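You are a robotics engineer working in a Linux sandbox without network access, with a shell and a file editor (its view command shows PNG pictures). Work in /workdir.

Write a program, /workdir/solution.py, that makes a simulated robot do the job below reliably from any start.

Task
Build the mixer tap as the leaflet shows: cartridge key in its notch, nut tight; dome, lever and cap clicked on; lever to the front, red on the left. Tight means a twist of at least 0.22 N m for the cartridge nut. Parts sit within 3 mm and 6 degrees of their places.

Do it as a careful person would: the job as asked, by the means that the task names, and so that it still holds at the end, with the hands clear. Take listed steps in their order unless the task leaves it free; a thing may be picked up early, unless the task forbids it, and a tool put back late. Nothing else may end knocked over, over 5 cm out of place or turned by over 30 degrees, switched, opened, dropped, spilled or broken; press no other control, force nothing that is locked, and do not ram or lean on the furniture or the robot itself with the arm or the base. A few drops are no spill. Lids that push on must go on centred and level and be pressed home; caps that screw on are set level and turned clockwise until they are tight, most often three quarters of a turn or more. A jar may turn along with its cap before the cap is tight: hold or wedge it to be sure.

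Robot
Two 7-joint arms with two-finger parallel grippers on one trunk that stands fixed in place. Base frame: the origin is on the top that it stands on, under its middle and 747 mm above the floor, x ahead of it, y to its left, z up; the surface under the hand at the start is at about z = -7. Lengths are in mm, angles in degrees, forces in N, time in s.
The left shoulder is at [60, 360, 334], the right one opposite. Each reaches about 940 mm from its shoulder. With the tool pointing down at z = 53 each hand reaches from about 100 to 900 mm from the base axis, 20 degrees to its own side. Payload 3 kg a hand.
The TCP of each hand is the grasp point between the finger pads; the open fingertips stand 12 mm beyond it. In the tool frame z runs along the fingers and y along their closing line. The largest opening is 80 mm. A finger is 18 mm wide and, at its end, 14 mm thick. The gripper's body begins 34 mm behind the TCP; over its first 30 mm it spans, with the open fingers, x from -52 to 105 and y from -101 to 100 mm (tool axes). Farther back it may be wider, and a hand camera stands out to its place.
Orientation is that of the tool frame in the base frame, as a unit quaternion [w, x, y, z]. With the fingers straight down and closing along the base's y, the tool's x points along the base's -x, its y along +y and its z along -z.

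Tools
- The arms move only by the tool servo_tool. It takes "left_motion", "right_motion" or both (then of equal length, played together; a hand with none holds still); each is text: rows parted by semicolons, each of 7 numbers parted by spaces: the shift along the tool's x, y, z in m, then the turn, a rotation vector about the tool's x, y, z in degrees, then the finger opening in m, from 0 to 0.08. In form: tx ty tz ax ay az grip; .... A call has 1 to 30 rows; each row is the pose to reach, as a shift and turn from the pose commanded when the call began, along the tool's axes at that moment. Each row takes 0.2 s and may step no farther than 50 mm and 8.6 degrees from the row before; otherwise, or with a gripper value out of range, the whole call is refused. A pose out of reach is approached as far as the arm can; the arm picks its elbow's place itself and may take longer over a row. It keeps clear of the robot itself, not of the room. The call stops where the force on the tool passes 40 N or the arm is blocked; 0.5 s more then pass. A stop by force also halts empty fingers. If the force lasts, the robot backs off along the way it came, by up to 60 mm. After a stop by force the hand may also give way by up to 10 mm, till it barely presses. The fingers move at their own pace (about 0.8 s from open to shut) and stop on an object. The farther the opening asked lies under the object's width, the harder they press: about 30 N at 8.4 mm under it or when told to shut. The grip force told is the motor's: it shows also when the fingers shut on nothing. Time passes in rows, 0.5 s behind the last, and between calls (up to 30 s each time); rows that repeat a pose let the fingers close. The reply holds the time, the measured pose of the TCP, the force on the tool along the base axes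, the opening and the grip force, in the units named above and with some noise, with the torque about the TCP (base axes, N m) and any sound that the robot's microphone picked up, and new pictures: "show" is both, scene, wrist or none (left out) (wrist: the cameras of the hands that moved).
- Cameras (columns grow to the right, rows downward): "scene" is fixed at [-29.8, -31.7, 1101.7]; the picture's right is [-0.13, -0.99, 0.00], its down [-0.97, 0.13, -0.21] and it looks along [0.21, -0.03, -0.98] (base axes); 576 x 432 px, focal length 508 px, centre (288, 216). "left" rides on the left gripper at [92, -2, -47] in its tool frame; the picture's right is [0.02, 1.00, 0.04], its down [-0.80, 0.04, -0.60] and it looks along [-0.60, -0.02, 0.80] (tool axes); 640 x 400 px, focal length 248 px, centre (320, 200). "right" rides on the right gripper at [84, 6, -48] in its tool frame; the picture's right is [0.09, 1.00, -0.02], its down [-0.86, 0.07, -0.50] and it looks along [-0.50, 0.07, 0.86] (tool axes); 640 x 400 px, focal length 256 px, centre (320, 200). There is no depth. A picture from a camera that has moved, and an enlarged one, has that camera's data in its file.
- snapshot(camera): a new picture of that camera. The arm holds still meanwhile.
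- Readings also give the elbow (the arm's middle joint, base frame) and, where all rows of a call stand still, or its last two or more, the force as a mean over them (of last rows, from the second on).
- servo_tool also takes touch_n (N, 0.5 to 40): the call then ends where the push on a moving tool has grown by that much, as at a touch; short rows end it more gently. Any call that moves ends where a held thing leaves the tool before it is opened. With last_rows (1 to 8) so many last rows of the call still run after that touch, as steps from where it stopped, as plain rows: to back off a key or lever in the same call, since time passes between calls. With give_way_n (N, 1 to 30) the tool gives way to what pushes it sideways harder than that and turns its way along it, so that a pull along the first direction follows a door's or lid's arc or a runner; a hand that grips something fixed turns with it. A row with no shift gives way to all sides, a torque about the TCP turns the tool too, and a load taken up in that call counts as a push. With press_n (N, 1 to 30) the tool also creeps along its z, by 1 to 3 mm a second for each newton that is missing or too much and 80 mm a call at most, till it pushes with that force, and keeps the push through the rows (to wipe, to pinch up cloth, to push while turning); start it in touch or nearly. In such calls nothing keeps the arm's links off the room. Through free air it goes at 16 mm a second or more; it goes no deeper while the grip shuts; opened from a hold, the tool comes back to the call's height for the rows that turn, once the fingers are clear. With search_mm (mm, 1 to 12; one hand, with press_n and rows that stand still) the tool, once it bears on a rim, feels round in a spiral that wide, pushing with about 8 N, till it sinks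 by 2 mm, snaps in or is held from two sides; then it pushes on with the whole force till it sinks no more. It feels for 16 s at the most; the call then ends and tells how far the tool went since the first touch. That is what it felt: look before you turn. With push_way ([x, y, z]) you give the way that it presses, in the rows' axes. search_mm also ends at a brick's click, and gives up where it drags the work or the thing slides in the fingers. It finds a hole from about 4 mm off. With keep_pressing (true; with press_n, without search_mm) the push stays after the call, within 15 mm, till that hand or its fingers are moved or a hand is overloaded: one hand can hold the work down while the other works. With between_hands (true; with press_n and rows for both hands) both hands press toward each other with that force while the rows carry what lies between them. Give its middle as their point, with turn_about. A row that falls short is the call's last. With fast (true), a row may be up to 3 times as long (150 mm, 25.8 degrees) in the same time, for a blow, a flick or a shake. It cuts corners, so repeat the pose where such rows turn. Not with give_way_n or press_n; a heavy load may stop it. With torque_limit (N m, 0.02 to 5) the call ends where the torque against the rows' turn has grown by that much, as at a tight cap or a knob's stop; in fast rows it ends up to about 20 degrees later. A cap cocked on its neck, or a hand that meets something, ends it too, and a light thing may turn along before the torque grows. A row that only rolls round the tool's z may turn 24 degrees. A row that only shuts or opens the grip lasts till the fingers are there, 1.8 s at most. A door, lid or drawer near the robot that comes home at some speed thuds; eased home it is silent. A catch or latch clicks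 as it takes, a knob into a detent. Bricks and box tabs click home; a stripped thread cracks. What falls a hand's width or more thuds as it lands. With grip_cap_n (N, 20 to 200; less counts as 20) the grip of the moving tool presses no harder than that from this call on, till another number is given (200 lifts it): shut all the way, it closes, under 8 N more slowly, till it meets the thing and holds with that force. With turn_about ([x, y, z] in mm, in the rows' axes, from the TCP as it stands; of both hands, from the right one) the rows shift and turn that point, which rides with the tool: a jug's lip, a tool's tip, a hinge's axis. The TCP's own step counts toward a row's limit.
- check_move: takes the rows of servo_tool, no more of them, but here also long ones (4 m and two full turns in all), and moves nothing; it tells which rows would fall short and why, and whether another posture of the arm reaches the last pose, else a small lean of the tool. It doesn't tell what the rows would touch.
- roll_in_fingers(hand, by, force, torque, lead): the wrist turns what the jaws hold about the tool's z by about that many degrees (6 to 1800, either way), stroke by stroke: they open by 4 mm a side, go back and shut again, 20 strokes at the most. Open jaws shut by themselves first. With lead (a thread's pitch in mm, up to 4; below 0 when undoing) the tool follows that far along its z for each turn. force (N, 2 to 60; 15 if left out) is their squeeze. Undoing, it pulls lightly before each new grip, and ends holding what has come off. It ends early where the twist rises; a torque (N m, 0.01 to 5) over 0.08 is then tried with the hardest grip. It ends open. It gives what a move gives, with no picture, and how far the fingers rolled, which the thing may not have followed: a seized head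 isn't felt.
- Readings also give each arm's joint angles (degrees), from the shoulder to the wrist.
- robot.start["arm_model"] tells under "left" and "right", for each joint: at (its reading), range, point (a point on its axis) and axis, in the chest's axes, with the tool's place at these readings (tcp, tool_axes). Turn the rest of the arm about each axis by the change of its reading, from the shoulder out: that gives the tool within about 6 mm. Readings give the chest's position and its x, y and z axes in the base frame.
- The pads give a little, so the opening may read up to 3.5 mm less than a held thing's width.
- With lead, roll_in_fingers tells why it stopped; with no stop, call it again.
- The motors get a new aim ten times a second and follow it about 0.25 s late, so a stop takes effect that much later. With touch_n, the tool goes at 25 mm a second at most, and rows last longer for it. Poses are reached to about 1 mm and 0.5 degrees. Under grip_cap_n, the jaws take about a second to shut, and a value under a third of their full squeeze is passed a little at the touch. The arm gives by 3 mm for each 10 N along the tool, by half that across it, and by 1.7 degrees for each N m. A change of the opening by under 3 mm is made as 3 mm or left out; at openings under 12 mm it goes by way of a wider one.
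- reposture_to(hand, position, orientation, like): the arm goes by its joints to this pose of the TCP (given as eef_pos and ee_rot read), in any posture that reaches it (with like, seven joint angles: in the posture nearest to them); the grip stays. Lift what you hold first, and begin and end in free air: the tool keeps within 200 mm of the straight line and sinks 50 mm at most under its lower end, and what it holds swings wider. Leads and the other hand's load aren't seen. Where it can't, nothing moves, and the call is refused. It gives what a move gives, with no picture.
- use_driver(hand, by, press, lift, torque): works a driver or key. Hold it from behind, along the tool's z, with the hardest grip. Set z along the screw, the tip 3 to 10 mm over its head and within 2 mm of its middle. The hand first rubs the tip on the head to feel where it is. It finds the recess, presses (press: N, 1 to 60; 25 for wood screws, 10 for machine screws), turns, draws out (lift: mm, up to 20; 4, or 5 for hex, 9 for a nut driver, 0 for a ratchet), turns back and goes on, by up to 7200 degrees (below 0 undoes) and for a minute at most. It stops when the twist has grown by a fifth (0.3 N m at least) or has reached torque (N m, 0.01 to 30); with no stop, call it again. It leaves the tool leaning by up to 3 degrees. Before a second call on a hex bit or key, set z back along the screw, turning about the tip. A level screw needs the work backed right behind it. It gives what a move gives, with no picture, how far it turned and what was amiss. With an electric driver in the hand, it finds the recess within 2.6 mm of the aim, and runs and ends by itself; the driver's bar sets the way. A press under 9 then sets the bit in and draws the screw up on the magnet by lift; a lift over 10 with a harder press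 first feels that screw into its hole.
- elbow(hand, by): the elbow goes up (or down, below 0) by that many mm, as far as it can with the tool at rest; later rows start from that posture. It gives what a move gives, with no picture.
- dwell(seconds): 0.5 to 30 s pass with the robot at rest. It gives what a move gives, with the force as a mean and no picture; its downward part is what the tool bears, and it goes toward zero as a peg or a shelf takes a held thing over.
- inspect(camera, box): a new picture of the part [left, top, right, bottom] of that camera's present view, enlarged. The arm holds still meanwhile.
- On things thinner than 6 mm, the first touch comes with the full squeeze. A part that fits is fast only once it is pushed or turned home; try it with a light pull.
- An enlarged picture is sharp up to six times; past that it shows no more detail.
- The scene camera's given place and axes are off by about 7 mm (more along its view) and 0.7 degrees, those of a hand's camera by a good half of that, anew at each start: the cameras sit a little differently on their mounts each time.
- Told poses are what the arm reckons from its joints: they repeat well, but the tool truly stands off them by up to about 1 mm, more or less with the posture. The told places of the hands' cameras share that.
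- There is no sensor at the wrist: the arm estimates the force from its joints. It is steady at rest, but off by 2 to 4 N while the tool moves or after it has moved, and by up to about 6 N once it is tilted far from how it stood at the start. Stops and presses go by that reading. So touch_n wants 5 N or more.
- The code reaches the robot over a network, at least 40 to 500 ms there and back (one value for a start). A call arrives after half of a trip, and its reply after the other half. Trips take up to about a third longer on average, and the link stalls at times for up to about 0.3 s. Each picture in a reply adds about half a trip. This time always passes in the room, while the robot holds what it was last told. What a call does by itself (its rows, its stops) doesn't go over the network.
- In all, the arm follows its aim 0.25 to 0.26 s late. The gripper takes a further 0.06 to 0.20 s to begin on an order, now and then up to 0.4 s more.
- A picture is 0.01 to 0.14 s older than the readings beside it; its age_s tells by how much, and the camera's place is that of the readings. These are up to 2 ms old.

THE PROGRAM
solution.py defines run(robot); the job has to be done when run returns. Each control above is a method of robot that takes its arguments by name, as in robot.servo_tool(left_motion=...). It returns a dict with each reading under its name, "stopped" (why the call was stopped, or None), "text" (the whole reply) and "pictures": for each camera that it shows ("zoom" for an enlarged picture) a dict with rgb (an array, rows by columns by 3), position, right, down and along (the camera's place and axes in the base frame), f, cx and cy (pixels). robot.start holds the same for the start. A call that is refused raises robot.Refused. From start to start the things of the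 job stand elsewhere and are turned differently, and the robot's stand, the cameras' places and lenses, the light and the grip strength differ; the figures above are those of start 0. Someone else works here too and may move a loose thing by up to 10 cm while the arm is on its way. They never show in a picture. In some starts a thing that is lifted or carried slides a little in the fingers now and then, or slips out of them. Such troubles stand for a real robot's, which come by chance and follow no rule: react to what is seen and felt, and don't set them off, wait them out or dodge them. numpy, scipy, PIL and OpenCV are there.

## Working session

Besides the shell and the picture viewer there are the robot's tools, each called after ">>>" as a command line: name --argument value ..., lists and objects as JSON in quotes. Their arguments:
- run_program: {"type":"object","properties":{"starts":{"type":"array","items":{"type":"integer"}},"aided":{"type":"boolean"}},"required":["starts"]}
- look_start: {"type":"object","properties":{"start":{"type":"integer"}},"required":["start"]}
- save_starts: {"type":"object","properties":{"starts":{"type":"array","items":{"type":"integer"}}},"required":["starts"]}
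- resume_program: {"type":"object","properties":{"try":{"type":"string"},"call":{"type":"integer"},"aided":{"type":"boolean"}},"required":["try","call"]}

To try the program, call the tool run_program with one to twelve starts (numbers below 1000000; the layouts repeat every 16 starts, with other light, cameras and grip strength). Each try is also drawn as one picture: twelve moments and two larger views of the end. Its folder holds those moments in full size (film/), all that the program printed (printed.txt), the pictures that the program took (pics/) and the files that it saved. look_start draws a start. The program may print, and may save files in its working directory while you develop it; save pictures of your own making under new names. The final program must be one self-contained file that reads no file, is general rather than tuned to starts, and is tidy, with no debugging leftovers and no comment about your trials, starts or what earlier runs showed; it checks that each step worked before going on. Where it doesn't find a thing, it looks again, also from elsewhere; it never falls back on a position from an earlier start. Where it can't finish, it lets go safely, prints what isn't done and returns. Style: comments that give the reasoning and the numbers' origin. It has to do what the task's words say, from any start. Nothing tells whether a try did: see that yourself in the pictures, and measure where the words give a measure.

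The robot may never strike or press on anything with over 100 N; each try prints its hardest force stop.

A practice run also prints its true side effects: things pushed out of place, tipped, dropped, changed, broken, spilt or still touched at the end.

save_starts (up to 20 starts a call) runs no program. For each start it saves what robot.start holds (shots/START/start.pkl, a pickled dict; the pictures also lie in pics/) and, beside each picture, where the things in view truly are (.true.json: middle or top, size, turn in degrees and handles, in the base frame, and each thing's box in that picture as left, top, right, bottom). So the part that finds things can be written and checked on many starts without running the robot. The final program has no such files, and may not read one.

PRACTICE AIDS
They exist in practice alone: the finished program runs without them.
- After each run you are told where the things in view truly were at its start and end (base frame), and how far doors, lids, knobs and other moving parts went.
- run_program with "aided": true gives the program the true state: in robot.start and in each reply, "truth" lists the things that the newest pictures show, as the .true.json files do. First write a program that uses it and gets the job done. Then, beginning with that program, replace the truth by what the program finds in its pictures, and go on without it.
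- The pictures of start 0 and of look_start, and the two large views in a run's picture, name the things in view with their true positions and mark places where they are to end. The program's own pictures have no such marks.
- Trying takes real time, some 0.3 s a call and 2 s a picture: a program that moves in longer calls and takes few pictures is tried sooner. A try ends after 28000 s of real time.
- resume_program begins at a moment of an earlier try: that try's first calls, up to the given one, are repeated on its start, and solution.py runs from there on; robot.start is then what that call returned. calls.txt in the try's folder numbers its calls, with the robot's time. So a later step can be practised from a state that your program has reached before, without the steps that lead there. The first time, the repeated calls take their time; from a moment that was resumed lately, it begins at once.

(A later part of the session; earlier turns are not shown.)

```bash
cd /workdir && cat src/7_job.py
```

```text
# --------------------------------------------------------------------------------------------
# The job
# --------------------------------------------------------------------------------------------

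@dataclass
class Step:
    """One of the leaflet's steps. Heights are those of the part's origin over the body's rim;
    they follow from the shapes, stacked as the leaflet shows."""
    kind: str
    name: str
    tips: float   # where the fingertips go, from the part's origin
    width: float  # the part's width there
    entry: float  # the height at which its close fit begins
    seat: float   # the height at which it is home
    short: float  # how far over the seat it comes to rest on its thread or catch
    slack: float  # from how far over the seat it can safely be pressed or screwed home
    push: float   # the force with which it is slid on; seals and close fits drag by up to 12 N
    span: float   # the opening at which the fingertips can press on its top
    facing: float = None  # where its x points, counted from the tap's back; None if it is round
    clicks: bool = False
    tilt: float = 30      # the hand's greatest tilt at which its camera still measures it well
    shrink: float = 0     # by how much the width may shrink as the part turns between the pads
    frame: np.ndarray = None  # for a grip other than the usual: what stands in for the origin

    @property
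    def by_limb(self):
        return self.frame is not None and self.frame[0, 3] > 0


# The fingertips stay 1.2 mm over a ring's lower face, lest they catch its stand as well. The
# spout's and the lever's overhang needs the whole length of the pads.
STEPS = [
    Step('ring', 'lower glide ring', -5.0, 51.4, 6.2, -53.5, 0.0, 55, 18, 44),
    Step('spout', 'spout', -22.0, 51.3, 35.5, -17.8, 0.0, 30, 18, 44, facing=180, tilt=20),
    Step('ring', 'upper glide ring', -5.0, 51.4, 6.2, -11.4, 0.0, 12, 18, 44),
    Step('cartridge', 'cartridge', 1.5, 22.8, 33.8, 3.0, 0.0, 4, 22, 0, facing=0),
    Step('nut', 'cartridge nut', -14.0, 46.6, 19.8, 7.1, 4.9, 8, 10, 27),
    Step('stop', 'heat stop ring', -6.6, 32.6, 23.6, 14.7, 0.0, 6, 18, 25),
    Step('dome', 'dome', -19.5, 53.2, 34.4, 16.6, 1.5, 4.5, 10, 28, clicks=True),
    Step('lever', 'lever', -22.0, 45.4, 60.1, 45.8, 1.5, 4.5, 10, 16, facing=180, clicks=True),
    Step('cap', 'red and blue cap', -7.5, 17.6, 58.8, 53.2, 1.5, 4, 10, 0, facing=90, clicks=True),
]
# Grips that get a hemmed-in part out, by its kind and its roll. The spout goes by its tube and
# the lever by its handle; on its side a part goes by its two faces, and the cap any way round.
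SPARE_GRIPS = {
    ('spout', 0): dict(frame=shift(48), tips=-23.0, width=20.9),
    ('lever', 0): dict(frame=shift(44), tips=-13.0, width=22.7),
    ('spout', 90): dict(frame=shift(z=-17.8) @ turn(-90), tips=11.0, width=35.5),
    ('lever', 90): dict(frame=shift(z=-13.5) @ turn(-90), tips=3.0, width=27.1),
    ('cartridge', 90): dict(frame=shift(z=-1.9) @ turn(-90), tips=-12.0, width=63.8),
    ('cap', 90): dict(frame=shift(z=-6.5) @ turn(-90), width=21.9, shrink=8.9)}
CENTRING_GRIPS = dict(spout=dict(frame=shift(72), tips=-12.0, width=20.9),
                      lever=dict(frame=shift(64), tips=-10.0, width=20.0))
# Grips on parts that lie on their side or upside down. They leave room for the other hand.
SIDE_GRIPS = dict(
    spout=dict(frame=shift(80, 0, 3) @ turn(y=-24) @ turn(90), tips=-12.0, width=20.9),
    cartridge=dict(frame=shift(z=-22) @ turn(y=90) @ turn(90), tips=-12.0, width=34.6),
    lever=dict(frame=shift(62, 0, -0.7) @ turn(y=-10) @ turn(90), tips=-9.5, width=6.4),
    cap=dict(frame=shift(z=-17) @ turn(y=90) @ turn(90)))
FOOT_GRIPS = {kind: dict(frame=shift(z=-shape.height)) for kind, shape in SHAPES.items()}
FOOT_GRIPS['cap']['tips'] = -5.5
MEETING = (380, 0, 330)  # where a part changes hands: over the tap and short of the leaflet

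PLAY = 9.0    # how much wider than a part the fingers open
HOVER = 60.0  # how far over its grip a part is looked at
GIVE = 0.45   # mm for each N by which the aim has to lie beyond what the tool pushes on
CLOSE = 1.8   # a part this near to a height has got there: arm and pictures err by under 1 mm
CLICK = 32.0  # catches take up to 25 N, and the force reading may be some 4 N off


@dataclass
class Plan(Way):
    step: Step
    thing: Thing
    grip: np.ndarray  # the hand's pose in the part's frame
    goal: np.ndarray  # the part's pose on the tap; None if the grip only serves to move it

    @property
    def passable(self):
        """Whether the hand leans away from where the other one would take a fallen part."""
        return (self.thing.roll != 0 and not self.step.shrink
                and self.grip[:3, 2] @ unit(self.step.frame[:3, 3]) < -0.25)


class Job(Bench):
    def __init__(self, robot):
        super().__init__(robot)
        self.troubles = (Trouble, robot.Refused)
        self.to_do = list(STEPS)
        self.held = None    # the plan for the part in hand
        self.fast = False   # whether the last part on the tap has clicked or come tight
        self.stale = False  # whether the last survey may no longer hold

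    def build(self):
        self.persist(self.prepare)
        while self.to_do:
            step = self.to_do[0]
            if step.kind == 'spout':
                with contextlib.suppress(*self.troubles):  # the parts may be in reach even so
                    self.persist(self.make_room, tries=3)
            self.persist(self.fit, step)
            self.to_do.pop(0)
            # The nut may drag the spout round by a few degrees, and the lever turns as it clicks.
            if swung := dict(nut=STEPS[1], lever=step).get(step.kind):
                try:
                    self.persist(self.centre, swung, tries=3)
                except self.troubles as trouble:
                    print(f'The {swung.name} may be a little off the front: {trouble}')

    def persist(self, action, *arguments, tries=14):
        for tries_left in reversed(range(tries)):
            try:
                return action(*arguments)
            except self.troubles as trouble:
                self.stale = True
                self.unlucky += [self.chosen] if self.chosen else []
                self.free_hands()
                if not tries_left:
                    raise
                print(f'Trying again: {trouble}')

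    def prepare(self):
        self.rims = {}
        self.go_aloft()
        for arm in self.arms:
            arm.calibrate()
        views = self.overviews()
        self.survey(views, [])
        for arm in self.arms:
            self.measure_tap(arm)
        self.measure_front(views)
        self.survey(views, [step.kind for step in STEPS])  # now that the kit's scale is known
        self.stale = False

    def find(self, step):
        """The loose parts that would do for a step."""
        wanted = [other.kind for other in self.to_do]
        # Unless both rings are seen, one may be on the tap already, hidden from the camera.
        needed = wanted.count(step.kind) if self.pending else 1
        for _ in LOOKOUTS:
            if self.stale or [thing.kind for thing in self.loose].count(step.kind) < needed:
                self.go_aloft()
                self.survey(self.overviews(), wanted, step.kind)
                self.stale = False
        things = [thing for thing in self.loose if thing.kind == step.kind]
        if len(things) < needed:
            raise Trouble(f'the {step.name} is not in sight')
        return things

    def make_room(self):
        """Moves parts away that would be hard to get at under the spout and the lever."""
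        def cost(also):
            try:
                return self.easiest(self.plans(step, thing, also), step.name).cost
            except Trouble:
                return np.inf

        for count, step in enumerate(self.to_do):
            for thing in self.find(step):
                then = cost([self.seated(other) for other in self.to_do[:count]])
                if then > 40 and then >= cost([]) + 20:
                    self.take(step, [thing])
                    self.set_down()

    def fit(self, step):
        """One try at a step, from wherever the last try has left it."""
        on_tap = self.pending and self.gauge(step)
        if not on_tap or self.askew(step):
            self.take(step, [self.pending] if on_tap else self.find(step))
            for _ in range(4):
                if self.held.goal is None:
                    self.take(step, [self.set_down()])
            self.put()
            on_tap = self.gauge(step)
        for efforts in range(4):
            if not on_tap or self.askew(step):
                raise Trouble(f'the {step.name} does not sit on the tap as it should')
            if self.is_home(step, efforts):
                self.fitted[-1] = self.seated(step)
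                return
            self.fast = self.screw(step) if step.kind == 'nut' else self.press(step)
            on_tap = self.gauge(step)
        raise Trouble(f'the {step.name} does not go home')

    @property
    def pending(self):
        """The part of the present step, once it has been let go over the tap."""
        return self.fitted[-1] if len(self.fitted) + len(self.to_do) > len(STEPS) else None

    def seated(self, step):
        """A step's part in its seat. The tap's back is square to the long side of its base; the
        cartridge goes by the notch itself."""
        back = heading((self.body if step.kind == 'cartridge' else self.base).pose[:3, 0])
        position = raised(self.body.pose, self.scale * step.seat)[:3, 3]
        return Thing(self.model(step.kind), posed(position, back + (step.facing or 0)))

    # ---- Choosing a grip

    def over(self, step):
        """How far over its seat a part hangs well clear of the tap."""
        seated = self.seated(step)
        return self.top() + 18 + seated.model.height - seated.pose[2, 3]

    def short(self, step, grip):
        """How far over its seat a part is let go. The palm has to stay off the body's rim."""
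        palm = apply(grip, [(x, 0, -34) for x in (-22, 22)])[:, 2].min()
        return max(4 - palm - self.scale * step.seat, step.short)

    def grips_for(self, step, thing, fingers, fine=False):
        """Sets of grips that differ by their yaw alone, each with its cost. The hand may tilt
        about the closing line, and beside an obstacle it may use just one half of its pads."""
        frame = (np.eye(4) if step.frame is None
                 else placed(step.frame, self.scale * step.frame[:3, 3]))
        if thing.roll and lean(thing.pose @ frame) > 90:
            frame = frame @ turn(180)
        if step.by_limb or (abs(thing.roll) == 90 and not step.shrink):
            yaws = (0, 180)
        elif step.kind == 'spout':  # at these the pads' grooves hold it against its overhang
            yaws = range(0, 360, 45)
        else:  # among these are the ones at which the fingers pass close along the tap's base
            along = heading((inverse(thing.pose @ frame) @ self.base.pose)[:3, 0])
            yaws = along + np.arange(0, 360, 5 if fine else 15)
        spots = [(0, 0, 0), (4, 0, 9), (-4, 0, 9)] + fine * [(8, 0, 7), (-8, 0, 7)]
        for tilt, spot in itertools.product(range(-30, 61, 5 if fine else 10), spots):
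            tilted = DOWN @ turn(y=tilt) @ inverse(shift(*spot))
            height = self.scale * step.tips - apply(tilted, fingers)[:, 2].min()
            yield (abs(tilt) + 5 * (tilt != 0) + 6 * abs(spot[0]),
                   {yaw: frame @ shift(z=height) @ turn(z=yaw) @ tilted for yaw in yaws})

    def plans(self, step, thing, also=(), fine=False):
        """The ways to take a part, and to fit it with the same grip where that can be done.
        The fine search is for a part that is hemmed in, and only serves to get it out."""
        if step.frame is None and (spare := SPARE_GRIPS.get((step.kind, abs(thing.roll)))):
            for plan in self.plans(replace(step, **spare), thing, also, fine):
                yield replace(plan, cost=plan.cost + 40)
        if step.frame is None and thing.roll:
            step = replace(step, **(FOOT_GRIPS if thing.roll == 180 else SIDE_GRIPS)[step.kind])
        fingers, usual = finger_points(self.scale * step.width + PLAY), step.frame is None
        core = replace(thing, model=self.model(step.kind, round_only=True))
        at_part = (self.terrain([], [thing], [core, *also]) if step.by_limb
                   else self.terrain([thing], [], also))
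        at_tap = self.terrain([self.body, *self.fitted, *also], [thing], also)
        goal, over = self.seated(step).pose, self.over(step)
        face = shift(*thing.core[:2, 3], thing.top()) if thing.roll else thing.pose
        rim = apply(face, around(thing.model.radius, 0, 8))
        for arm, (toll, grips) in itertools.product(
                self.arms, self.grips_for(step, thing, fingers, fine)):
            ends = {yaw: raised(goal @ grip, self.short(step, grip)) for yaw, grip in grips.items()
                    if lean(grip @ DOWN) < step.tilt + 1 and usual and not fine}
            end_costs = {yaw: effort(arm, end, fingers, at_tap, over) for yaw, end in ends.items()}
            twists = {yaw: arm.twist(end) for yaw, end in ends.items()}
            for yaw, grip in grips.items():
                start = thing.pose @ grip
                poses, twist = [raised(start, z) for z in (HOVER, 0, 110)], arm.twist(start)
                cost = effort(arm, start, fingers, at_tap if thing in self.fitted else at_part, 110)
                if cost == np.inf:
                    continue
                cost += 60 * at_part.hides((poses[0] @ arm.mount)[:3, 3], rim).mean()
                cost += toll + 0.02 * (gap(arm.pose, start) + abs(twist - arm.twist(arm.pose)))
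                plan = Plan(cost, arm, poses, step, thing, grip, None)
                yield plan if plan.passable else replace(plan, cost=cost + 60)
                blind = step.kind == 'cartridge' and abs(wrap(yaw)) < 70  # its neck hides the key
                if ends and not blind:
                    end = min(
                        grips if step.facing is None else [yaw],
                        key=lambda other: end_costs[other] + 0.01 * abs(twists[other] - twist))
                    yield Plan(cost + end_costs[end], arm,
                               [*poses, raised(ends[end], over), ends[end]],
                               step, thing, grip, goal @ turn(z=end - yaw))

    def choose(self, step, things, reluctance=0):
        """The easiest plan. Those for which a hand has to move first cost that much more."""
        def search(fine):
            plans = [plan for thing in things for plan in self.plans(step, thing, fine=fine)]
            for plan in plans:
                plan.cost += 0 if plan.begun else reluctance
            return self.easiest(plans, step.name)

        with contextlib.suppress(Trouble):
            return search(fine=False)
< truncated lines 281-424 >
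...      with contextlib.suppress(*self.troubles):
                        self.set_down()
            if self.held and self.grips(plan):  # rather than drop it, it is lowered where it is
                arm.push(raised(arm.aim, self.table + TIP - arm.aim[2, 3]), 8, pace=4)
            if self.held:  # what was lost over the tap may well have fallen into place
                self.let_go(self.fitted if gap(arm.pose, self.body.pose) < 20 else [])
        for arm in self.arms:
            if arm.pose[2, 3] < (self.top() if self.body else 0) + 15:
                arm.set_opening(max(arm.opening, arm.width + PLAY * (arm.opening == 0)))
                arm.go(raised(arm.aim, 45), pace=8)
            if arm.flipped:
                arm.untangle()

    # ---- Turning a fallen part the right way up

    def hand_over(self, step):
        """Holds a part that had fallen over with its top toward the other hand, which takes it."""
        def cost(pose):  # leaning inward by a right angle takes some 80 degrees off the twist
            hand, other = pose @ given.grip, swing @ placed(pose, 0) @ coming
            return (100 * giver.sign * pose[1, 2] + 40 * giver.strain(hand) ** 4
                    + upside_down * abs(giver.twist(hand) - 40)
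                    + 3 * max(232 - taker.posture(shift(*MEETING) @ other)[0], 0))

        given, giver, upside_down = self.held, self.held.arm, self.held.thing.roll == 180
        taker = next(arm for arm in self.arms if arm is not giver)
        swing = turn(-90 * giver.sign * upside_down)
        coming = shift(z=140) @ turn(y=-20 * given.step.by_limb) @ DOWN
        hanging = min(turned(given.thing.pose, 60), key=lambda pose: lean(pose @ given.grip @ DOWN))
        lifted = min((placed(turn(z=yaw) @ hanging, MEETING) for yaw in range(0, 360, 5)), key=cost)
        shown = placed(swing @ lifted, MEETING)
        facing = posed(MEETING, heading(shown[:3, 2]) - 90 * taker.sign)
        homes = {taker: facing @ shift(y=260 * taker.sign) @ DOWN, giver: lifted @ given.grip}
        for arm in (giver, taker):
            self.travel(arm, homes[arm])
        try:
            giver.move(shown @ given.grip)
            taker.opening = WIDE
            taker.move(facing @ turn(-90 * taker.sign) @ shift(z=140) @ DOWN, pace=10)
            self.take_over(step, taker)
        finally:
            empty = giver if self.held.arm is taker else taker
            empty.set_opening(empty.opening or empty.width + PLAY)
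            ways_out = {giver: giver.aim @ shift(z=-70),
                        taker: shift(*(200 - gap(taker.aim, shown)) * shown[:3, 2]) @ taker.aim}
            for arm in (empty, self.held.arm):
                arm.go(ways_out[arm], pace=10)
            for arm, home in homes.items():
                arm.go(home, pace=15)

    def take_over(self, step, arm):
        """Takes the part that the other hand holds out."""
        def measure(pivots, margin):
            view = arm.look(*thing.ball(margin, core=True))
            guesses = [giver.pose @ turn(y=pivot) @ inverse(given.grip) for pivot in pivots]
            thing.pose, share = match([view], thing.model, guesses, (7, 7, 7), [5] * 6, 1.4, 8)
            if share < 0.4:  # the other hand's fingers hide some of it
                raise Trouble(f'the {step.name} does not show in the {giver.side} hand')
            given.grip = inverse(thing.pose) @ giver.pose

        def room(points, grip):
            way_in = np.vstack([apply(raised(grip, z), points) for z in range(0, 121, 15)])
            return min(in_the_way.query(way_in, distance_upper_bound=25)[0].min(), 25)

        given, giver = self.held, self.held.arm
        thing = Thing(self.model(step.kind), giver.pose @ inverse(given.grip))
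        measure(range(-60, 61, 4), 40)
        theirs = np.vstack([giver.hand, finger_points(giver.width),
                            finger_points(giver.width + PLAY)])
        in_the_way = cKDTree(np.vstack(
            [apply(given.grip @ shift(z=-z), theirs) for z in (0, 30, 60)]
            + [thing.model.hull[len(thing.model.rims):]]))
        fingers, plans = finger_points(self.scale * step.width + PLAY), []
        for toll, grips in self.grips_for(step, thing, fingers):
            for grip in grips.values():
                roll = abs(rotation_vector(inverse(arm.aim) @ thing.pose @ grip)[2])
                stretch, _ = arm.posture(thing.pose @ shift(z=140) @ grip)
                if (toll < 26 and roll < 135 and stretch > 218
                        and (clear := room(arm.hand, grip)) > 8):
                    cost = toll + 0.05 * roll - 2 * clear - 3 * min(room(fingers, grip), 8)
                    plans.append(Plan(cost, arm, [], step, thing, grip, None))
        if not plans:
            raise Trouble(f'the hands have no room to pass the {step.name} on')
        plan = min(plans, key=lambda plan: plan.cost)
        arm.move(thing.pose @ shift(z=140) @ plan.grip, pace=10)
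        arm.move(thing.pose @ shift(z=HOVER) @ plan.grip, pace=5, touch_n=8)
        measure([0], 12)
        self.close_in(plan, 40 * thing.pose[:3, 2])
        giver.load = []
        self.hold(plan)

    # ---- Fitting it

    def over_seat(self, height):
        """The hand's pose when the part that it holds is that far over its seat."""
        plan = self.held
        return self.trued(plan.arm, raised(plan.goal @ plan.grip, height))

    def put(self):
        """Carries the held part over the tap, starts it gently, and slides it on. It is never
        forced: where it sticks, it is lifted and measured again."""
        plan, step, arm = self.held, self.held.step, self.held.arm
        if plan.goal is None:
            raise Trouble(f'no grip on the {step.name} serves to fit it')
        over, started = self.over(step), self.scale * (step.entry - step.seat) - 4
        self.travel(arm, self.over_seat(over))
        for more in (0, 4, 8):
            for _ in range(3):
                if self.check_hold(plan) < 2.5:
                    break
                arm.move(self.over_seat(over), pace=5, touch_n=8)
            arm.move(self.over_seat(over - 10), pace=4, touch_n=8)
            short = self.short(step, plan.grip)
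            if (self.lower(started, 10 + more)
                    and self.lower(short, step.push + more, short == step.short)):
                self.let_go(self.fitted)
                return
            arm.move(self.over_seat(over), pace=3)
        raise Trouble(f'the {step.name} does not go on')

    def lower(self, height, force, bearing=True):
        """Lowers the held part to a height over its seat, and bears on it there. Where it
        catches on an edge it is jiggled, a little wider each time. Returns whether it got there."""
        plan, arm = self.held, self.held.arm
        goal, caught, sizes = self.over_seat(height), np.inf, []
        while True:
            arm.push(raised(goal, -GIVE * force * bearing), force)
            if not self.grips(plan):
                raise Trouble(f'the {plan.step.name} slipped')
            left = arm.pose[2, 3] - goal[2, 3]
            if left < caught - 2.5:  # this is another edge
                caught, sizes = left, [0.8, 1.4, 2.0]
            if left < CLOSE or not sizes:
                return left < CLOSE
            self.jiggle(sizes.pop(0))

    def jiggle(self, size):
        """Circles the held part and turns it to and fro, under a push of 6 N."""
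        arm = self.held.arm
        axis, poses = (arm.aim @ inverse(self.held.grip))[:3, 3], []
        for angle in np.linspace(0, 4 * np.pi, 25):
            radius = size * min(angle, 4 * np.pi - angle, 2) / 2
            poses.append(shift(*axis + (radius * np.cos(angle), radius * np.sin(angle), -6 * GIVE))
                         @ turn(z=4 * size * np.sin(angle / 2)) @ shift(*-axis) @ arm.aim)
        arm.servo(poses)

    # ---- Getting it home

    def over_tap(self, z, opening, yaw=None):
        """Brings a hand upright over the tap, turned about as asked, from where it can go down
        to z. Returns its arm, and its pose down there."""
        self.freshen()
        terrain, fingers = self.terrain([self.body, *self.fitted]), finger_points(opening)
        lift, ways = self.top() + 30 - z, []
        for arm, more in itertools.product(self.arms, range(-180, 180, 15)):
            upright = turn(z=more + (hand_yaw(arm.pose) if yaw is None else yaw)) @ DOWN
            pose = self.trued(arm, placed(upright, (*self.body.pose[:2, 3], z)))
            cost = effort(arm, pose, fingers, terrain, lift) + 0.05 * abs(more)
            ways.append(Way(cost + 0.02 * gap(arm.pose, pose), arm, [raised(pose, lift), pose]))
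        way = self.easiest(ways, 'tap')
        way.arm.opening = opening
        self.travel(way.arm, way.poses[0])
        return way.arm, way.poses[1]

    def gauge(self, step):
        """Measures the pending part on the tap. Returns whether it was seen there."""
        seated, others = self.seated(step), [self.body, *self.fitted[:-1]]
        core = self.model(step.kind, screens=others, round_only=True)
        highest = max(other.top() for other in others) + core.height + 5 - seated.pose[2, 3]
        fits, yaw = [], None
        for margin in (14, 25):
            arm, _ = self.over_tap(self.top() + 30, WIDE, yaw)
            view, yaw = arm.look(*seated.ball(margin, core=True)), hand_yaw(arm.pose) + 80
            view.moved(arm.pose @ inverse(self.trued(arm, arm.pose)))
            near = [raised(seated.pose, z) for z in (0, 4, 8)]
            fits.append((*match([view], core, near, (0.8, 0.8, 2.4), (0.5, 0.5, 3, 2, 2, 0)), view))
            if fits[-1][1] < 0.6:
                far = [raised(seated.pose, z) @ turn(x, y) for z in np.arange(0, highest, 8)
                       for x in range(-21, 22, 7) for y in range(-21, 22, 7)]
                fits.append((*match([view], core, far, (6, 6, 4), (4, 4, 4, 5, 5, 0), 1.5, 8),
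                             view))
            if fits[-1][1] > 0.6:
                break
        pose, share, view = max(fits, key=lambda fit: fit[1])
        if share < SEEN or pose[2, 3] < seated.pose[2, 3] - 3.5:  # that is the part below it
            return False
        if step.kind in ('lever', 'cap'):  # the cartridge only goes down with its key in the notch
            model = self.model(step.kind, screens=others)
            right, best = (best_turn([view], model, turned(pose, span)) for span in (20, 180))
            pose = best[0] if best[1] > right[1] + 0.15 else right[0]  # a near tie tells nothing
            pose, _ = refine([view], model, pose, (0.5, 0.5, 1, 1, 1, 20))
        self.pending.pose = pose
        return True

    def excess(self, step):
        """How far over its seat the pending part was seen."""
        return self.pending.pose[2, 3] - self.seated(step).pose[2, 3]

    def askew(self, step):
        """Whether the pending part has to come off again."""
        pose, seat = self.pending.pose, self.seated(step).pose
        if self.fast or (step.kind == 'ring' and self.excess(step) < step.slack):
            return False
        turned = abs(wrap(heading(pose[:3, 0]) - heading(seat[:3, 0])))
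        return (self.excess(step) > step.slack or gap(pose, seat) > 3 or lean(pose) > 8
                or (step.facing is not None and turned > (4 if step.kind == 'cap' else 8)))

    def is_home(self, step, efforts):
        excess = self.excess(step)
        if self.fast or step.kind == 'nut':
            return self.fast and excess < 3
        if step.clicks:  # a click that wasn't heard has to be seen, after a second press
            return excess < CLOSE and efforts > 1
        if step is STEPS[0]:  # the spout pushes this ring on
            return excess < 25
        return excess < (3 if efforts > 1 else CLOSE)

    def press(self, step):
        """Presses on the pending part with the fingertips. Returns whether it clicked."""
        pose, force = self.pending.pose, CLICK if step.clicks else step.push + 4
        yaw = heading(pose[:3, 2]) + 90 if lean(pose) > 4 else None  # a finger on the higher side
        arm, touch = self.over_tap(self.pending.top(step.span) + TIP, self.scale * step.span, yaw)
        over, palm = arm.aim, touch[2, 3] + 30 - self.body.pose[2, 3]
        arm.clicked = False
        arm.go(raised(touch, 4), pace=4, touch_n=8)
        arm.push(raised(touch, -min(self.excess(step) + GIVE * force + 1, palm)), force)
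        arm.move(over, pace=12)
        return arm.clicked

    def screw(self, step):
        """Screws the nut down. Returns whether it held against 0.4 N m, twice running: that is
        well over the 0.22 asked for, yet under what the pads can pass on."""
        z = self.pending.pose[2, 3] + self.scale * step.tips + TIP
        arm, grip = self.over_tap(z, self.scale * step.width + PLAY)
        arm.move(grip, pace=5, touch_n=10)
        if self.fast:  # tight though not down, so it is cocked on its thread
            arm.roll(-400, lead=-1.5)
        tight = False
        for _ in range(6):  # the thread has about four turns of 1.5 mm
            tight = arm.roll(600, lead=1.5, torque=0.4) and arm.reply['fingers rolled'] < 20
            if tight:
                break
        arm.move(raised(arm.aim, self.top() + 30 - arm.aim[2, 3]), pace=12)
        return tight

    def centre(self, step):
        """Swings the spout or the lever to the front, by shutting the fingers on the place where
        its limb belongs."""
        thing, seat = self.fitted[STEPS.index(step)], self.seated(step).pose
        step = replace(step, **CENTRING_GRIPS[step.kind])
        terrain, fingers, ways = self.terrain(without=[thing]), finger_points(WIDE), []
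        for arm, (toll, grips) in itertools.product(
                self.arms, self.grips_for(step, thing, fingers)):
            for grip in grips.values():
                pose = self.trued(arm, seat @ grip)
                cost = (toll + effort(arm, pose, fingers, terrain, HOVER)
                        + 0.02 * gap(arm.pose, pose))
                ways.append(Plan(cost, arm, [raised(pose, HOVER), pose], step, thing, grip, None))
        plan = self.easiest(ways, step.name)
        arm, (over, pose) = plan.arm, plan.poses
        arm.opening = WIDE
        self.travel(arm, over)
        arm.move(pose, pace=5, touch_n=8)
        arm.set_opening(45)
        for opening in range(41, 12, -4):  # by small steps, so as not to fling it
            arm.set_opening(opening)
        if not self.grips(plan):
            raise Trouble(f'the {step.name} does not point to the front')
        arm.set_opening(WIDE)
        arm.move(over, pace=12)


def run(robot):
    job = Job(robot)
    try:
        job.build()
        print('The tap is built.')
    except job.troubles as trouble:
        print(f'Giving up: {trouble}')
        print('Not done:', ', '.join(step.name for step in job.to_do))
    for arm in job.arms:
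        with contextlib.suppress(*job.troubles):
            job.park(arm)
```

```bash
cd /workdir && sed -n 278,437p src/7_job.py
```

```text
        with contextlib.suppress(Trouble):
            return search(fine=False)
        return search(fine=True)

    # ---- Taking a part, and setting it down

    def approach(self, step, things):
        """Brings a hand over a part and measures it. The closer look may call for another
        grip, and then for another look."""
        self.freshen()
        plan = self.choose(step, things)
        for reluctance in (10, 40, 200, 200):
            arm, thing = plan.arm, plan.thing
            arm.opening = WIDE
            self.travel(arm, plan.poses[0])
            view = arm.look(*thing.ball(20 if step.kind in self.suspect else 8))
            if not self.locate(view, thing):
                self.mistaken.append(thing)
                raise Trouble(f'the {step.name} is not where it was seen')
            plan = self.choose(step, [thing], reluctance)
            if plan.begun:
                return plan
        raise Trouble(f'no steady way to take the {step.name}')

    def take(self, step, things):
        plan = self.approach(step, things)
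        arm, thing, start = plan.arm, plan.thing, plan.poses[1]
        up = (np.eye(4) if thing.roll else thing.pose)[:3, 2]
        self.suspect.add(step.kind)
        self.close_in(plan, min(thing.top() + TIP + 7 - start[2, 3], HOVER - 5) * up)
        arm.move(shift(*20 * up) @ arm.pose, pace=4)  # off its stand
        if not self.grips(plan):
            arm.go(start, pace=3, touch_n=6)
            raise Trouble(f'the {step.name} slipped')
        if self.pending:
            self.fitted.pop()
        self.loose = [other for other in self.loose if other is not thing]
        self.hold(plan)
        if plan.passable:
            self.hand_over(step)

    def close_in(self, plan, offset):
        """Feels its way to the planned grip from that far off it, and shuts the fingers."""
        step, arm, pose = plan.step, plan.arm, plan.thing.pose @ plan.grip
        arm.set_opening(self.scale * step.width + PLAY)
        arm.move(shift(*offset) @ pose, pace=5, touch_n=8)
        if arm.go(pose, pace=3, touch_n=8) and apart(arm.pose, pose) > 4:
            raise Trouble(f'the fingers met something on their way to the {step.name}')
        arm.set_opening(0)
        plan.grip = inverse(plan.thing.pose) @ arm.pose
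        if not self.grips(plan):
            raise Trouble(f'the {step.name} is not between the fingers')

    def hold(self, plan):
        self.held, plan.arm.clicked = plan, False
        plan.arm.load = [apply(turn(y=pivot) @ inverse(plan.grip), plan.thing.model.hull)
                         for pivot in (-30, 0, 30)]  # it may pivot between the pads on the way

    def grips(self, plan):
        """Whether the opening is the part's width, less what the pads give."""
        return -4 - plan.step.shrink < plan.arm.width - self.scale * plan.step.width < 1.5

    def check_hold(self, plan):
        """Measures how a part sits in the fingers: they centre it, but it may slide or pivot
        between them. Returns how far it has moved."""
        arm, thing, before = plan.arm, plan.thing, inverse(plan.grip)
        if not self.grips(plan):
            raise Trouble(f'the {plan.step.name} slipped')
        thing.pose = arm.pose @ before
        view = arm.look(*thing.ball(10, core=True))
        centred = shift(y=-before[1, 3]) @ before
        guesses = [arm.pose @ turn(y=tip) @ centred for tip in range(-30, 31, 3)]
        pose, share = match([view], thing.model, guesses, (7, 0.8, 8), (4, 0.5, 4, 1, 8, 2),
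                            keep=6, axes=arm.pose[:3, :3])
        if share < SEEN:
            raise Trouble(f'the {plan.step.name} does not sit well in the fingers')
        thing.pose, plan.grip = pose, inverse(pose) @ arm.pose
        return apart(before, inverse(plan.grip))

    def resting_places(self, plan):
        """Ways to set the held part down on the bare top, where either hand will get at it."""
        arm, thing = plan.arm, plan.thing
        terrain = self.terrain(also=[self.seated(step) for step in self.to_do])
        fingers, room = finger_points(WIDE), distance_from(terrain.heights > self.table)
        for x, y, yaw in itertools.product(
                range(250, 500, 40), range(-440, 441, 40), range(0, 360, 45)):
            pose = posed((x, y, self.table), yaw) @ resting(thing.model, thing.roll)
            free = room[COARSE.index(apply(pose, thing.model.hull))].min()
            if free > 25:
                end = pose @ plan.grip
                cost = effort(arm, end, fingers, terrain, 110) + max(110 - free, 0)
                cost += 0.03 * (gap(arm.pose, end) + abs(y)
                                + abs(arm.twist(end) - arm.twist(arm.pose)))
                if abs(thing.roll) == 90:  # to pass it on, the hand will have to point outward
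                    cost -= 30 * np.cos(np.radians(heading((pose - end)[:3, 3])
                                                   - arm.bearing(end[:3, 3])))
                yield Way(cost, arm, [raised(end, 45), end])

    def set_down(self):
        """Sets the held part down on a free spot, and returns it."""
        plan, arm = self.held, self.held.arm
        over, end = self.easiest(self.resting_places(plan), 'table').poses
        self.travel(arm, over)
        now = replace(plan)
        with contextlib.suppress(Trouble):  # it has to go down however it sits in the fingers
            self.check_hold(now)
        # Where it has pivoted, the hand levels it as far as it can without meeting the top.
        level = end @ inverse(plan.grip) @ now.grip
        ends = [blend(level, end, part) for part in np.linspace(0, 1, 5)]
        end = max(ends, key=lambda pose: min(apply(pose, arm.hand)[:, 2].min(), self.table + 5))
        plan.grip = now.grip @ inverse(level) @ end
        arm.move(raised(end, 40), pace=5, touch_n=10)
        width = arm.width
        arm.push(raised(end, -6), 8, pace=2.5)
        if arm.width < width - 4:
            raise Trouble(f'the {plan.step.name} slipped')
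        lowest = apply(arm.pose @ inverse(now.grip), plan.thing.model.hull)[:, 2].min()
        if lowest > self.table + 15:
            self.ground[COARSE.near(end, 50)] = lowest
            raise Trouble(f'something lies where the {plan.step.name} was to go')
        self.let_go(self.loose)
        return plan.thing

    def let_go(self, things):
        """Opens and lifts the hand; its part now counts among those things."""
        plan, arm = self.held, self.held.arm
        plan.thing.pose = arm.pose @ inverse(plan.grip)
        things.append(plan.thing)
        self.held, arm.load = None, []
        arm.set_opening(max(arm.width, self.scale * plan.step.width) + PLAY)
        top = self.top() if things is self.fitted else plan.thing.top()
        arm.go(raised(arm.aim, top + 30 - arm.aim[2, 3]), pace=8)
        self.fast = arm.clicked and plan.step.clicks

    def free_hands(self):
        """After a trouble: sets down what is held, and opens and lifts the hands."""
        if self.held:
            plan, arm = self.held, self.held.arm
            if arm.flipped:
                arm.untangle()
            arm.set_opening(0)  # fingers that have lost their part may not have shut yet
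            holds_tap = (gap(arm.pose, self.body.pose) < 20 and not self.grips(plan)
                         and arm.pose[2, 3] < self.top() + TIP)
            for _ in range(3):
                if self.held and arm.width > 3 and not holds_tap:
                    with contextlib.suppress(*self.troubles):
                        self.set_down()
            if self.held and self.grips(plan):  # rather than drop it, it is lowered where it is
                arm.push(raised(arm.aim, self.table + TIP - arm.aim[2, 3]), 8, pace=4)
            if self.held:  # what was lost over the tap may well have fallen into place
                self.let_go(self.fitted if gap(arm.pose, self.body.pose) < 20 else [])
        for arm in self.arms:
            if arm.pose[2, 3] < (self.top() if self.body else 0) + 15:
                arm.set_opening(max(arm.opening, arm.width + PLAY * (arm.opening == 0)))
                arm.go(raised(arm.aim, 45), pace=8)
            if arm.flipped:
                arm.untangle()

    # ---- Turning a fallen part the right way up
```

```bash
cd /workdir && cat src/5_arm.py
```

```text
# --------------------------------------------------------------------------------------------
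# The arms
# --------------------------------------------------------------------------------------------

DOWN = turn(y=180)  # fingers down, with the camera on the robot's side of them
WIDE = 80.0         # the largest opening
NARROW = 14.0       # an opening at which the fingers hide little from a distant view
STICTION = np.diag([0.6] * 3 + [0.2] * 3) ** 2  # the variance of a hand's pose about its aim
OUT_OF_REACH = 'out of reach'


def hand_yaw(pose):
    """How far the closing line of the fingers is turned from that of DOWN."""
    return heading(pose[:3, 1]) - 90.0


def blend(a, b, part):
    return placed(a @ turn(*part * rotation_vector(inverse(a) @ b)),
                  a[:3, 3] + part * (b[:3, 3] - a[:3, 3]))


def apart(a, b):
    """How different two poses are; a degree counts as a millimetre."""
    step = inverse(a) @ b
    return float(np.linalg.norm([*step[:3, 3], *rotation_vector(step)]))


def told_camera(picture):
    camera = shift(*picture['position'])
    camera[:3, :3] = Rotation.from_matrix(
        np.c_[picture['right'], picture['down'], picture['along']]).as_matrix()
    return camera


def rows_text(start, poses, opening):
    rows, last = [], np.zeros(3)
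    for pose in poses:
        step = inverse(start) @ pose
        vector = rotation_vector(step)
        # Past half a turn the vector has to grow on, or the wrist would go round the other way.
        last = min(vector, vector - 360 * unit(vector), key=lambda v: np.linalg.norm(v - last))
        rows.append(' '.join(f'{value:.5f}'
                             for value in (*step[:3, 3] / 1000, *last, opening / 1000)))
    return ';'.join(rows)


class Arm:
    """One arm with its gripper and its camera."""

    def __init__(self, robot, side):
        self.robot, self.side = robot, side
        self.sign = 1 if side == 'left' else -1
        self.shoulder = np.add(robot.start['chest position'],
                               robot.start['arm_model'][side]['point'][1])
        self.opening = WIDE
        self.palette = None
        self.clicked = False  # whether a catch was heard to take, and not to let go again
        self.load = []  # points on the underside of what it carries, in the tool frame
        self.read(robot.start)
        self.aim, self.doubt = self.pose, 0.1 * STICTION
        picture = robot.start['pictures'][side]
        self.focal, self.frame = picture['f'], np.array(picture['rgb'].shape[1::-1])
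        self.mount = self.told_mount = inverse(self.pose) @ told_camera(picture)
        self.hand = hand_points(self.mount)

    def read(self, reply):
        self.reply = reply
        w, *xyz = reply[self.side + '_ee_rot']
        self.pose = shift(*reply[self.side + '_eef_pos'])
        self.pose[:3, :3] = Rotation.from_quat([*xyz, w]).as_matrix()
        self.width = reply[self.side + '_gripper_width']
        self.force = np.array(reply[self.side + '_wrist_force'])
        self.joints = np.array(reply[self.side + '_joint angles'])
        for sound in re.findall('snap|pop', str(reply.get('heard'))):
            self.clicked = sound == 'snap'

    def servo(self, poses, **options):
        """Plays poses as rows. Returns why they were not all played, or None."""
        options[self.side + '_motion'] = rows_text(self.aim, poses, self.opening)
        self.read(self.robot.servo_tool(**options))
        stopped = self.reply['stopped']
        if 'out of reach' in self.reply['text']:
            self.forget_aim()
            return stopped or (OUT_OF_REACH if apart(self.pose, poses[-1]) > 3 else None)
        if not stopped:
            self.track_aim(poses[-1])
        elif "row's line" in stopped:  # a touch, after which the hand may give way a little
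            passed = [blend(a, b, part) for a, b in zip([self.aim, *poses], poses)
                      for part in np.linspace(0, 1, 21)]
            self.aim = min(passed, key=lambda pose: apart(pose, self.pose))
            self.doubt += STICTION
        if apart(self.aim, self.pose) > 15 or (stopped and "row's line" not in stopped):
            self.forget_aim()
        return stopped

    # Rows count from the pose commanded, which the readings don't tell. It is tracked row by
    # row, and a Kalman filter wears down what doubt a stop has left about it.

    def forget_aim(self):
        self.aim, self.doubt = self.pose, 4 * STICTION

    def track_aim(self, aim):
        carry = np.eye(6)
        carry[:3, 3:] = np.radians(np.cross(np.eye(3), (aim - self.aim)[:3, 3])).T
        self.aim, self.doubt = aim, carry @ self.doubt @ carry.T

    def correct_aim(self):
        """In free air the hand comes as near to its aim as its joints' friction allows."""
        off = np.r_[(self.pose - self.aim)[:3, 3], rotation_vector(self.pose @ inverse(self.aim))]
        self.doubt += np.diag(np.maximum(off ** 2 - 5 * STICTION.diagonal(), 0))
        gain = self.doubt @ np.linalg.inv(self.doubt + STICTION)
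        step = gain @ off
        self.aim = placed(turn(*step[3:]) @ self.aim, self.aim[:3, 3] + step[:3])
        self.doubt -= gain @ self.doubt

    def go(self, *targets, pace=40.0, back_out=True, **options):
        """Moves through the targets in straight lines, by `pace` mm a row. Returns why it
        stopped early, or None."""
        poses = []
        for a, b in zip((self.aim, *targets), targets):
            step = inverse(a) @ b
            count = int(max(np.linalg.norm(step[:3, 3]) / pace,
                            np.linalg.norm(rotation_vector(step)) / 8.3)) + 1
            poses += [blend(a, b, (k + 1) / count) for k in range(count)]
        most = 30 if pace < 10 else 20  # rows to a call; 20 long ones make under half a turn
        start, rows = self.aim, list(np.array_split(poses, -(-len(poses) // most))[0])
        stopped = self.servo(rows, **options)
        if stopped == OUT_OF_REACH and back_out:  # the way in is the one sure way out
            self.go(*rows[-2::-1], start, pace=pace, back_out=False)
        if stopped or len(rows) == len(poses):
            return stopped
        return self.go(*poses[len(rows):], pace=pace, back_out=back_out, **options)

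    def move(self, *targets, **options):
        """Like `go`, for moves that should meet nothing."""
        far = apart(self.aim, targets[-1]) > 3
        stopped = self.go(*targets, **options)
        if stopped:
            raise Trouble(f'the {self.side} hand was held up ({stopped.split(";")[0]})')
        if far:
            self.correct_aim()

    def push(self, target, force, pace=1.5):
        """Goes down to a target or till it pushes with that force, and eases off again."""
        self.go(target, pace=pace, touch_n=force)
        sunk = self.pose[2, 3] - self.aim[2, 3]
        if sunk > 1.5:
            self.go(raised(self.aim, sunk))

    def set_opening(self, opening):
        self.opening = float(np.clip(opening, 0, WIDE))
        self.servo([self.aim] * 3)

    def roll(self, by, **options):
        """Turns what lies between the fingers, with the hardest squeeze: under a lighter one
        the pads slide round unnoticed. Returns whether the twist stopped it."""
        self.read(self.robot.roll_in_fingers(hand=self.side, by=by, force=30, **options))
        self.opening = min(self.width, WIDE)
        self.forget_aim()
        stopped = self.reply['stopped'] or ''
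        if 'force' in stopped and 'twist' not in stopped:
            raise Trouble(f'the {self.side} hand was held up while it turned')
        return 'twist' in stopped

    def take_posture(self, pose, like):
        *xyz, w = Rotation.from_matrix(pose[:3, :3]).as_quat().tolist()
        self.read(self.robot.reposture_to(hand=self.side, position=pose[:3, 3].tolist(),
                                          orientation=[w, *xyz], like=list(map(float, like))))
        self.aim, self.doubt = pose, STICTION.copy()
        self.correct_aim()

    def centre_elbow(self):
        """The first and third joints share every swing, so the third creeps off. That changes
        the arm's small errors, and near 90 degrees it jerks or flips over. So the joint is
        brought back; low down, by steps so small that the hand strays by a few mm only."""
        allowed, most = 30, 40 if self.aim[2, 3] > 300 else 18
        while allowed < abs(crept := self.joints[2]) < 90:
            step = np.clip(crept, -most, most)
            with contextlib.suppress(self.robot.Refused):
                self.take_posture(self.aim, self.joints + (step, 0, -step, 0, 0, 0, 0))
            allowed = 12 if abs(self.joints[2]) < abs(crept) - 2 else np.inf

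    @property
    def flipped(self):
        return self.joints[5] < 0 and abs(self.joints[4]) > 90

    def untangle(self):
        """A cramped arm or a flipped wrist can't follow rows far; it is sorted out higher up."""
        self.go(raised(self.aim, 150), back_out=False)
        foot, bearing = shift(*self.shoulder[:2]), self.bearing(self.pose[:3, 3])
        upright = foot @ turn(z=bearing) @ shift(np.clip(gap(foot, self.pose), 250, 450), 0, 400)
        self.take_posture(upright @ DOWN, [-self.sign * bearing, -29, 0, 137, 0, 71, 0])

    def bearing(self, point):
        return heading(point - self.shoulder)

    def twist(self, pose):
        """The angle of the last joint at a pose, counted from the middle of its range."""
        return wrap(self.sign * (hand_yaw(pose) - self.bearing(apply(pose, (0, 0, -207)))) + 45)

    def posture(self, pose):
        """How far the wrist is from the shoulder, and how far it is bent with the elbow on top.
        From the arm's model: the wrist's centre lies 207 mm behind the TCP and 88 mm toward the
        shoulder; upper arm and forearm span 327 and 393 mm, the latter 12 degrees off its axis."""
        way, along = apply(pose, (0, 0, -207)) - self.shoulder, pose[:3, 2]
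        out = unit(way * (1, 1, 0))
        way -= 88 * unit(out - (out @ along) * along)
        stretch = np.linalg.norm(way)
        corner = np.arccos(min((393 ** 2 + stretch ** 2 - 327 ** 2) / (2 * 393 * stretch), 1))
        forearm = np.degrees(np.arcsin(way[2] / stretch) - corner) - 12
        return stretch, forearm - heading((along @ out, along[2]))

    def strain(self, pose):
        """0 for an easy pose, 1 where a joint's range ends unless the elbow swings aside."""
        stretch, bend = self.posture(pose)
        return max(0, (abs(self.twist(pose)) - 125) / 32, (5 - bend) / 30,
                   (270 - stretch) / 62, (stretch - 660) / 55)

    def arc(self, a, b, turning=(0.0, 1.0), front=420.0, spacing=1.0):
        """Poses that swing round the shoulder from a to b, but not needlessly far ahead, where
        the leaflet stands. The wrist turns the way it can, during the given part of the swing."""
        ends = np.array([(np.linalg.norm((pose[:3, 3] - self.shoulder)[:2]),
                          self.bearing(pose[:3, 3]), pose[2, 3]) for pose in (a, b)])
        swing = ends[1, 1] - ends[0, 1]
        rough = self.sign * (self.twist(b) - self.twist(a))
        twist = rough + wrap(hand_yaw(b) - hand_yaw(a) - swing - rough)
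        count = max((abs(swing) + abs(twist) / np.ptp(turning)) / 8, gap(a, b) / 24)
        poses = []
        for part in np.linspace(0, 1, int(count / spacing) + 2):
            radius, bearing, z = ends[0] + part * (ends[1] - ends[0])
            position = apply(turn(z=bearing), (radius, 0, 0)) + (*self.shoulder[:2], z)
            limits = [end[0, 3] - gap(end, shift(*position)) for end in (a, b)]
            position[0] = min(position[0], max(front, *limits))
            turned = ramp(part, *turning)
            poses.append(placed(turn(z=part * swing + turned * twist)
                                @ blend(a, turn(z=-swing - twist) @ b, turned), position))
        return poses

    def reaches(self, poses):
        """Whether the arm says that it can follow these poses from where it is."""
        rows = {self.side + '_motion': rows_text(self.aim, poses, self.opening)}
        try:
            return 'fall short' not in self.robot.check_move(**rows)['text']
        except self.robot.Refused:
            return False

    def view_of(self, picture, rgb=None, factor=1):
        self.pose = told_camera(picture) @ inverse(self.told_mount)
        return View(picture['rgb'] if rgb is None else rgb, factor * picture['f'],
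                    (factor * picture['cx'], factor * picture['cy']),
                    self.pose @ self.mount, self.pose, self.width, self.palette)

    def enlarge(self, corner, size):
        box = [int(round(value)) for value in (*corner, *(corner + size))]
        return self.robot.inspect(camera=self.side, box=box)['pictures']['zoom']

    def look(self, point, radius):
        """An enlarged view of a ball round a point."""
        local = apply(inverse(self.pose @ self.mount), point)
        distance = np.linalg.norm(local)
        part = np.clip(2 * radius * self.focal * distance / local[2] ** 2 / self.frame[1], 0.2, 1)
        size = self.frame * round(part * 40) / 40  # whole pixels, in the frame's own proportions
        middle = self.frame / 2 + self.focal * local[:2] / local[2]
        return self.view_of(
            self.enlarge(np.clip(middle - size / 2, 0, self.frame - size).round(), size))

    def overview(self):
        """The whole view at twice the resolution, from four enlarged quarters. Each has an
        exposure of its own, so its brightness is matched to that of the plain picture."""
        plain = self.robot.snapshot(camera=self.side)['pictures'][self.side]
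        rgb = cv2.resize(plain['rgb'], None, fx=2, fy=2).astype(np.float32)
        width, height = self.frame
        for u, v in itertools.product((0, width), (0, height)):
            quarter = rgb[v:v + height, u:u + width]
            sharp = self.enlarge(np.array([u, v]) / 2, self.frame / 2)['rgb']
            quarter[:] = sharp * np.median(quarter[..., 1] / np.maximum(sharp[..., 1], 1))
        return self.view_of(plain, rgb, 2)

    def calibrate(self):
        """The camera's told place is several mm off. The pads show where it truly is against
        the grasp point, which is all that matters for gripping and fitting."""
        views, self.mount = [], self.told_mount
        for opening, sides in ((WIDE, [-1, 1]), (NARROW, [0])):
            self.set_opening(opening)
            for side in sides:
                view = self.look(apply(self.pose, (0, 45 * side, 2)), 21)
                views.append(view.moved(inverse(view.tool)))
        pads, share = match(views, Pads, [np.eye(4)], (12, 10, 15), (20, 20, 20, 2, 2, 2), step=1.2)
        if share < 0.7:
            raise Trouble(f'the {self.side} camera does not show the finger pads')
        self.mount = inverse(pads) @ self.mount
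        self.hand = hand_points(self.mount)
```

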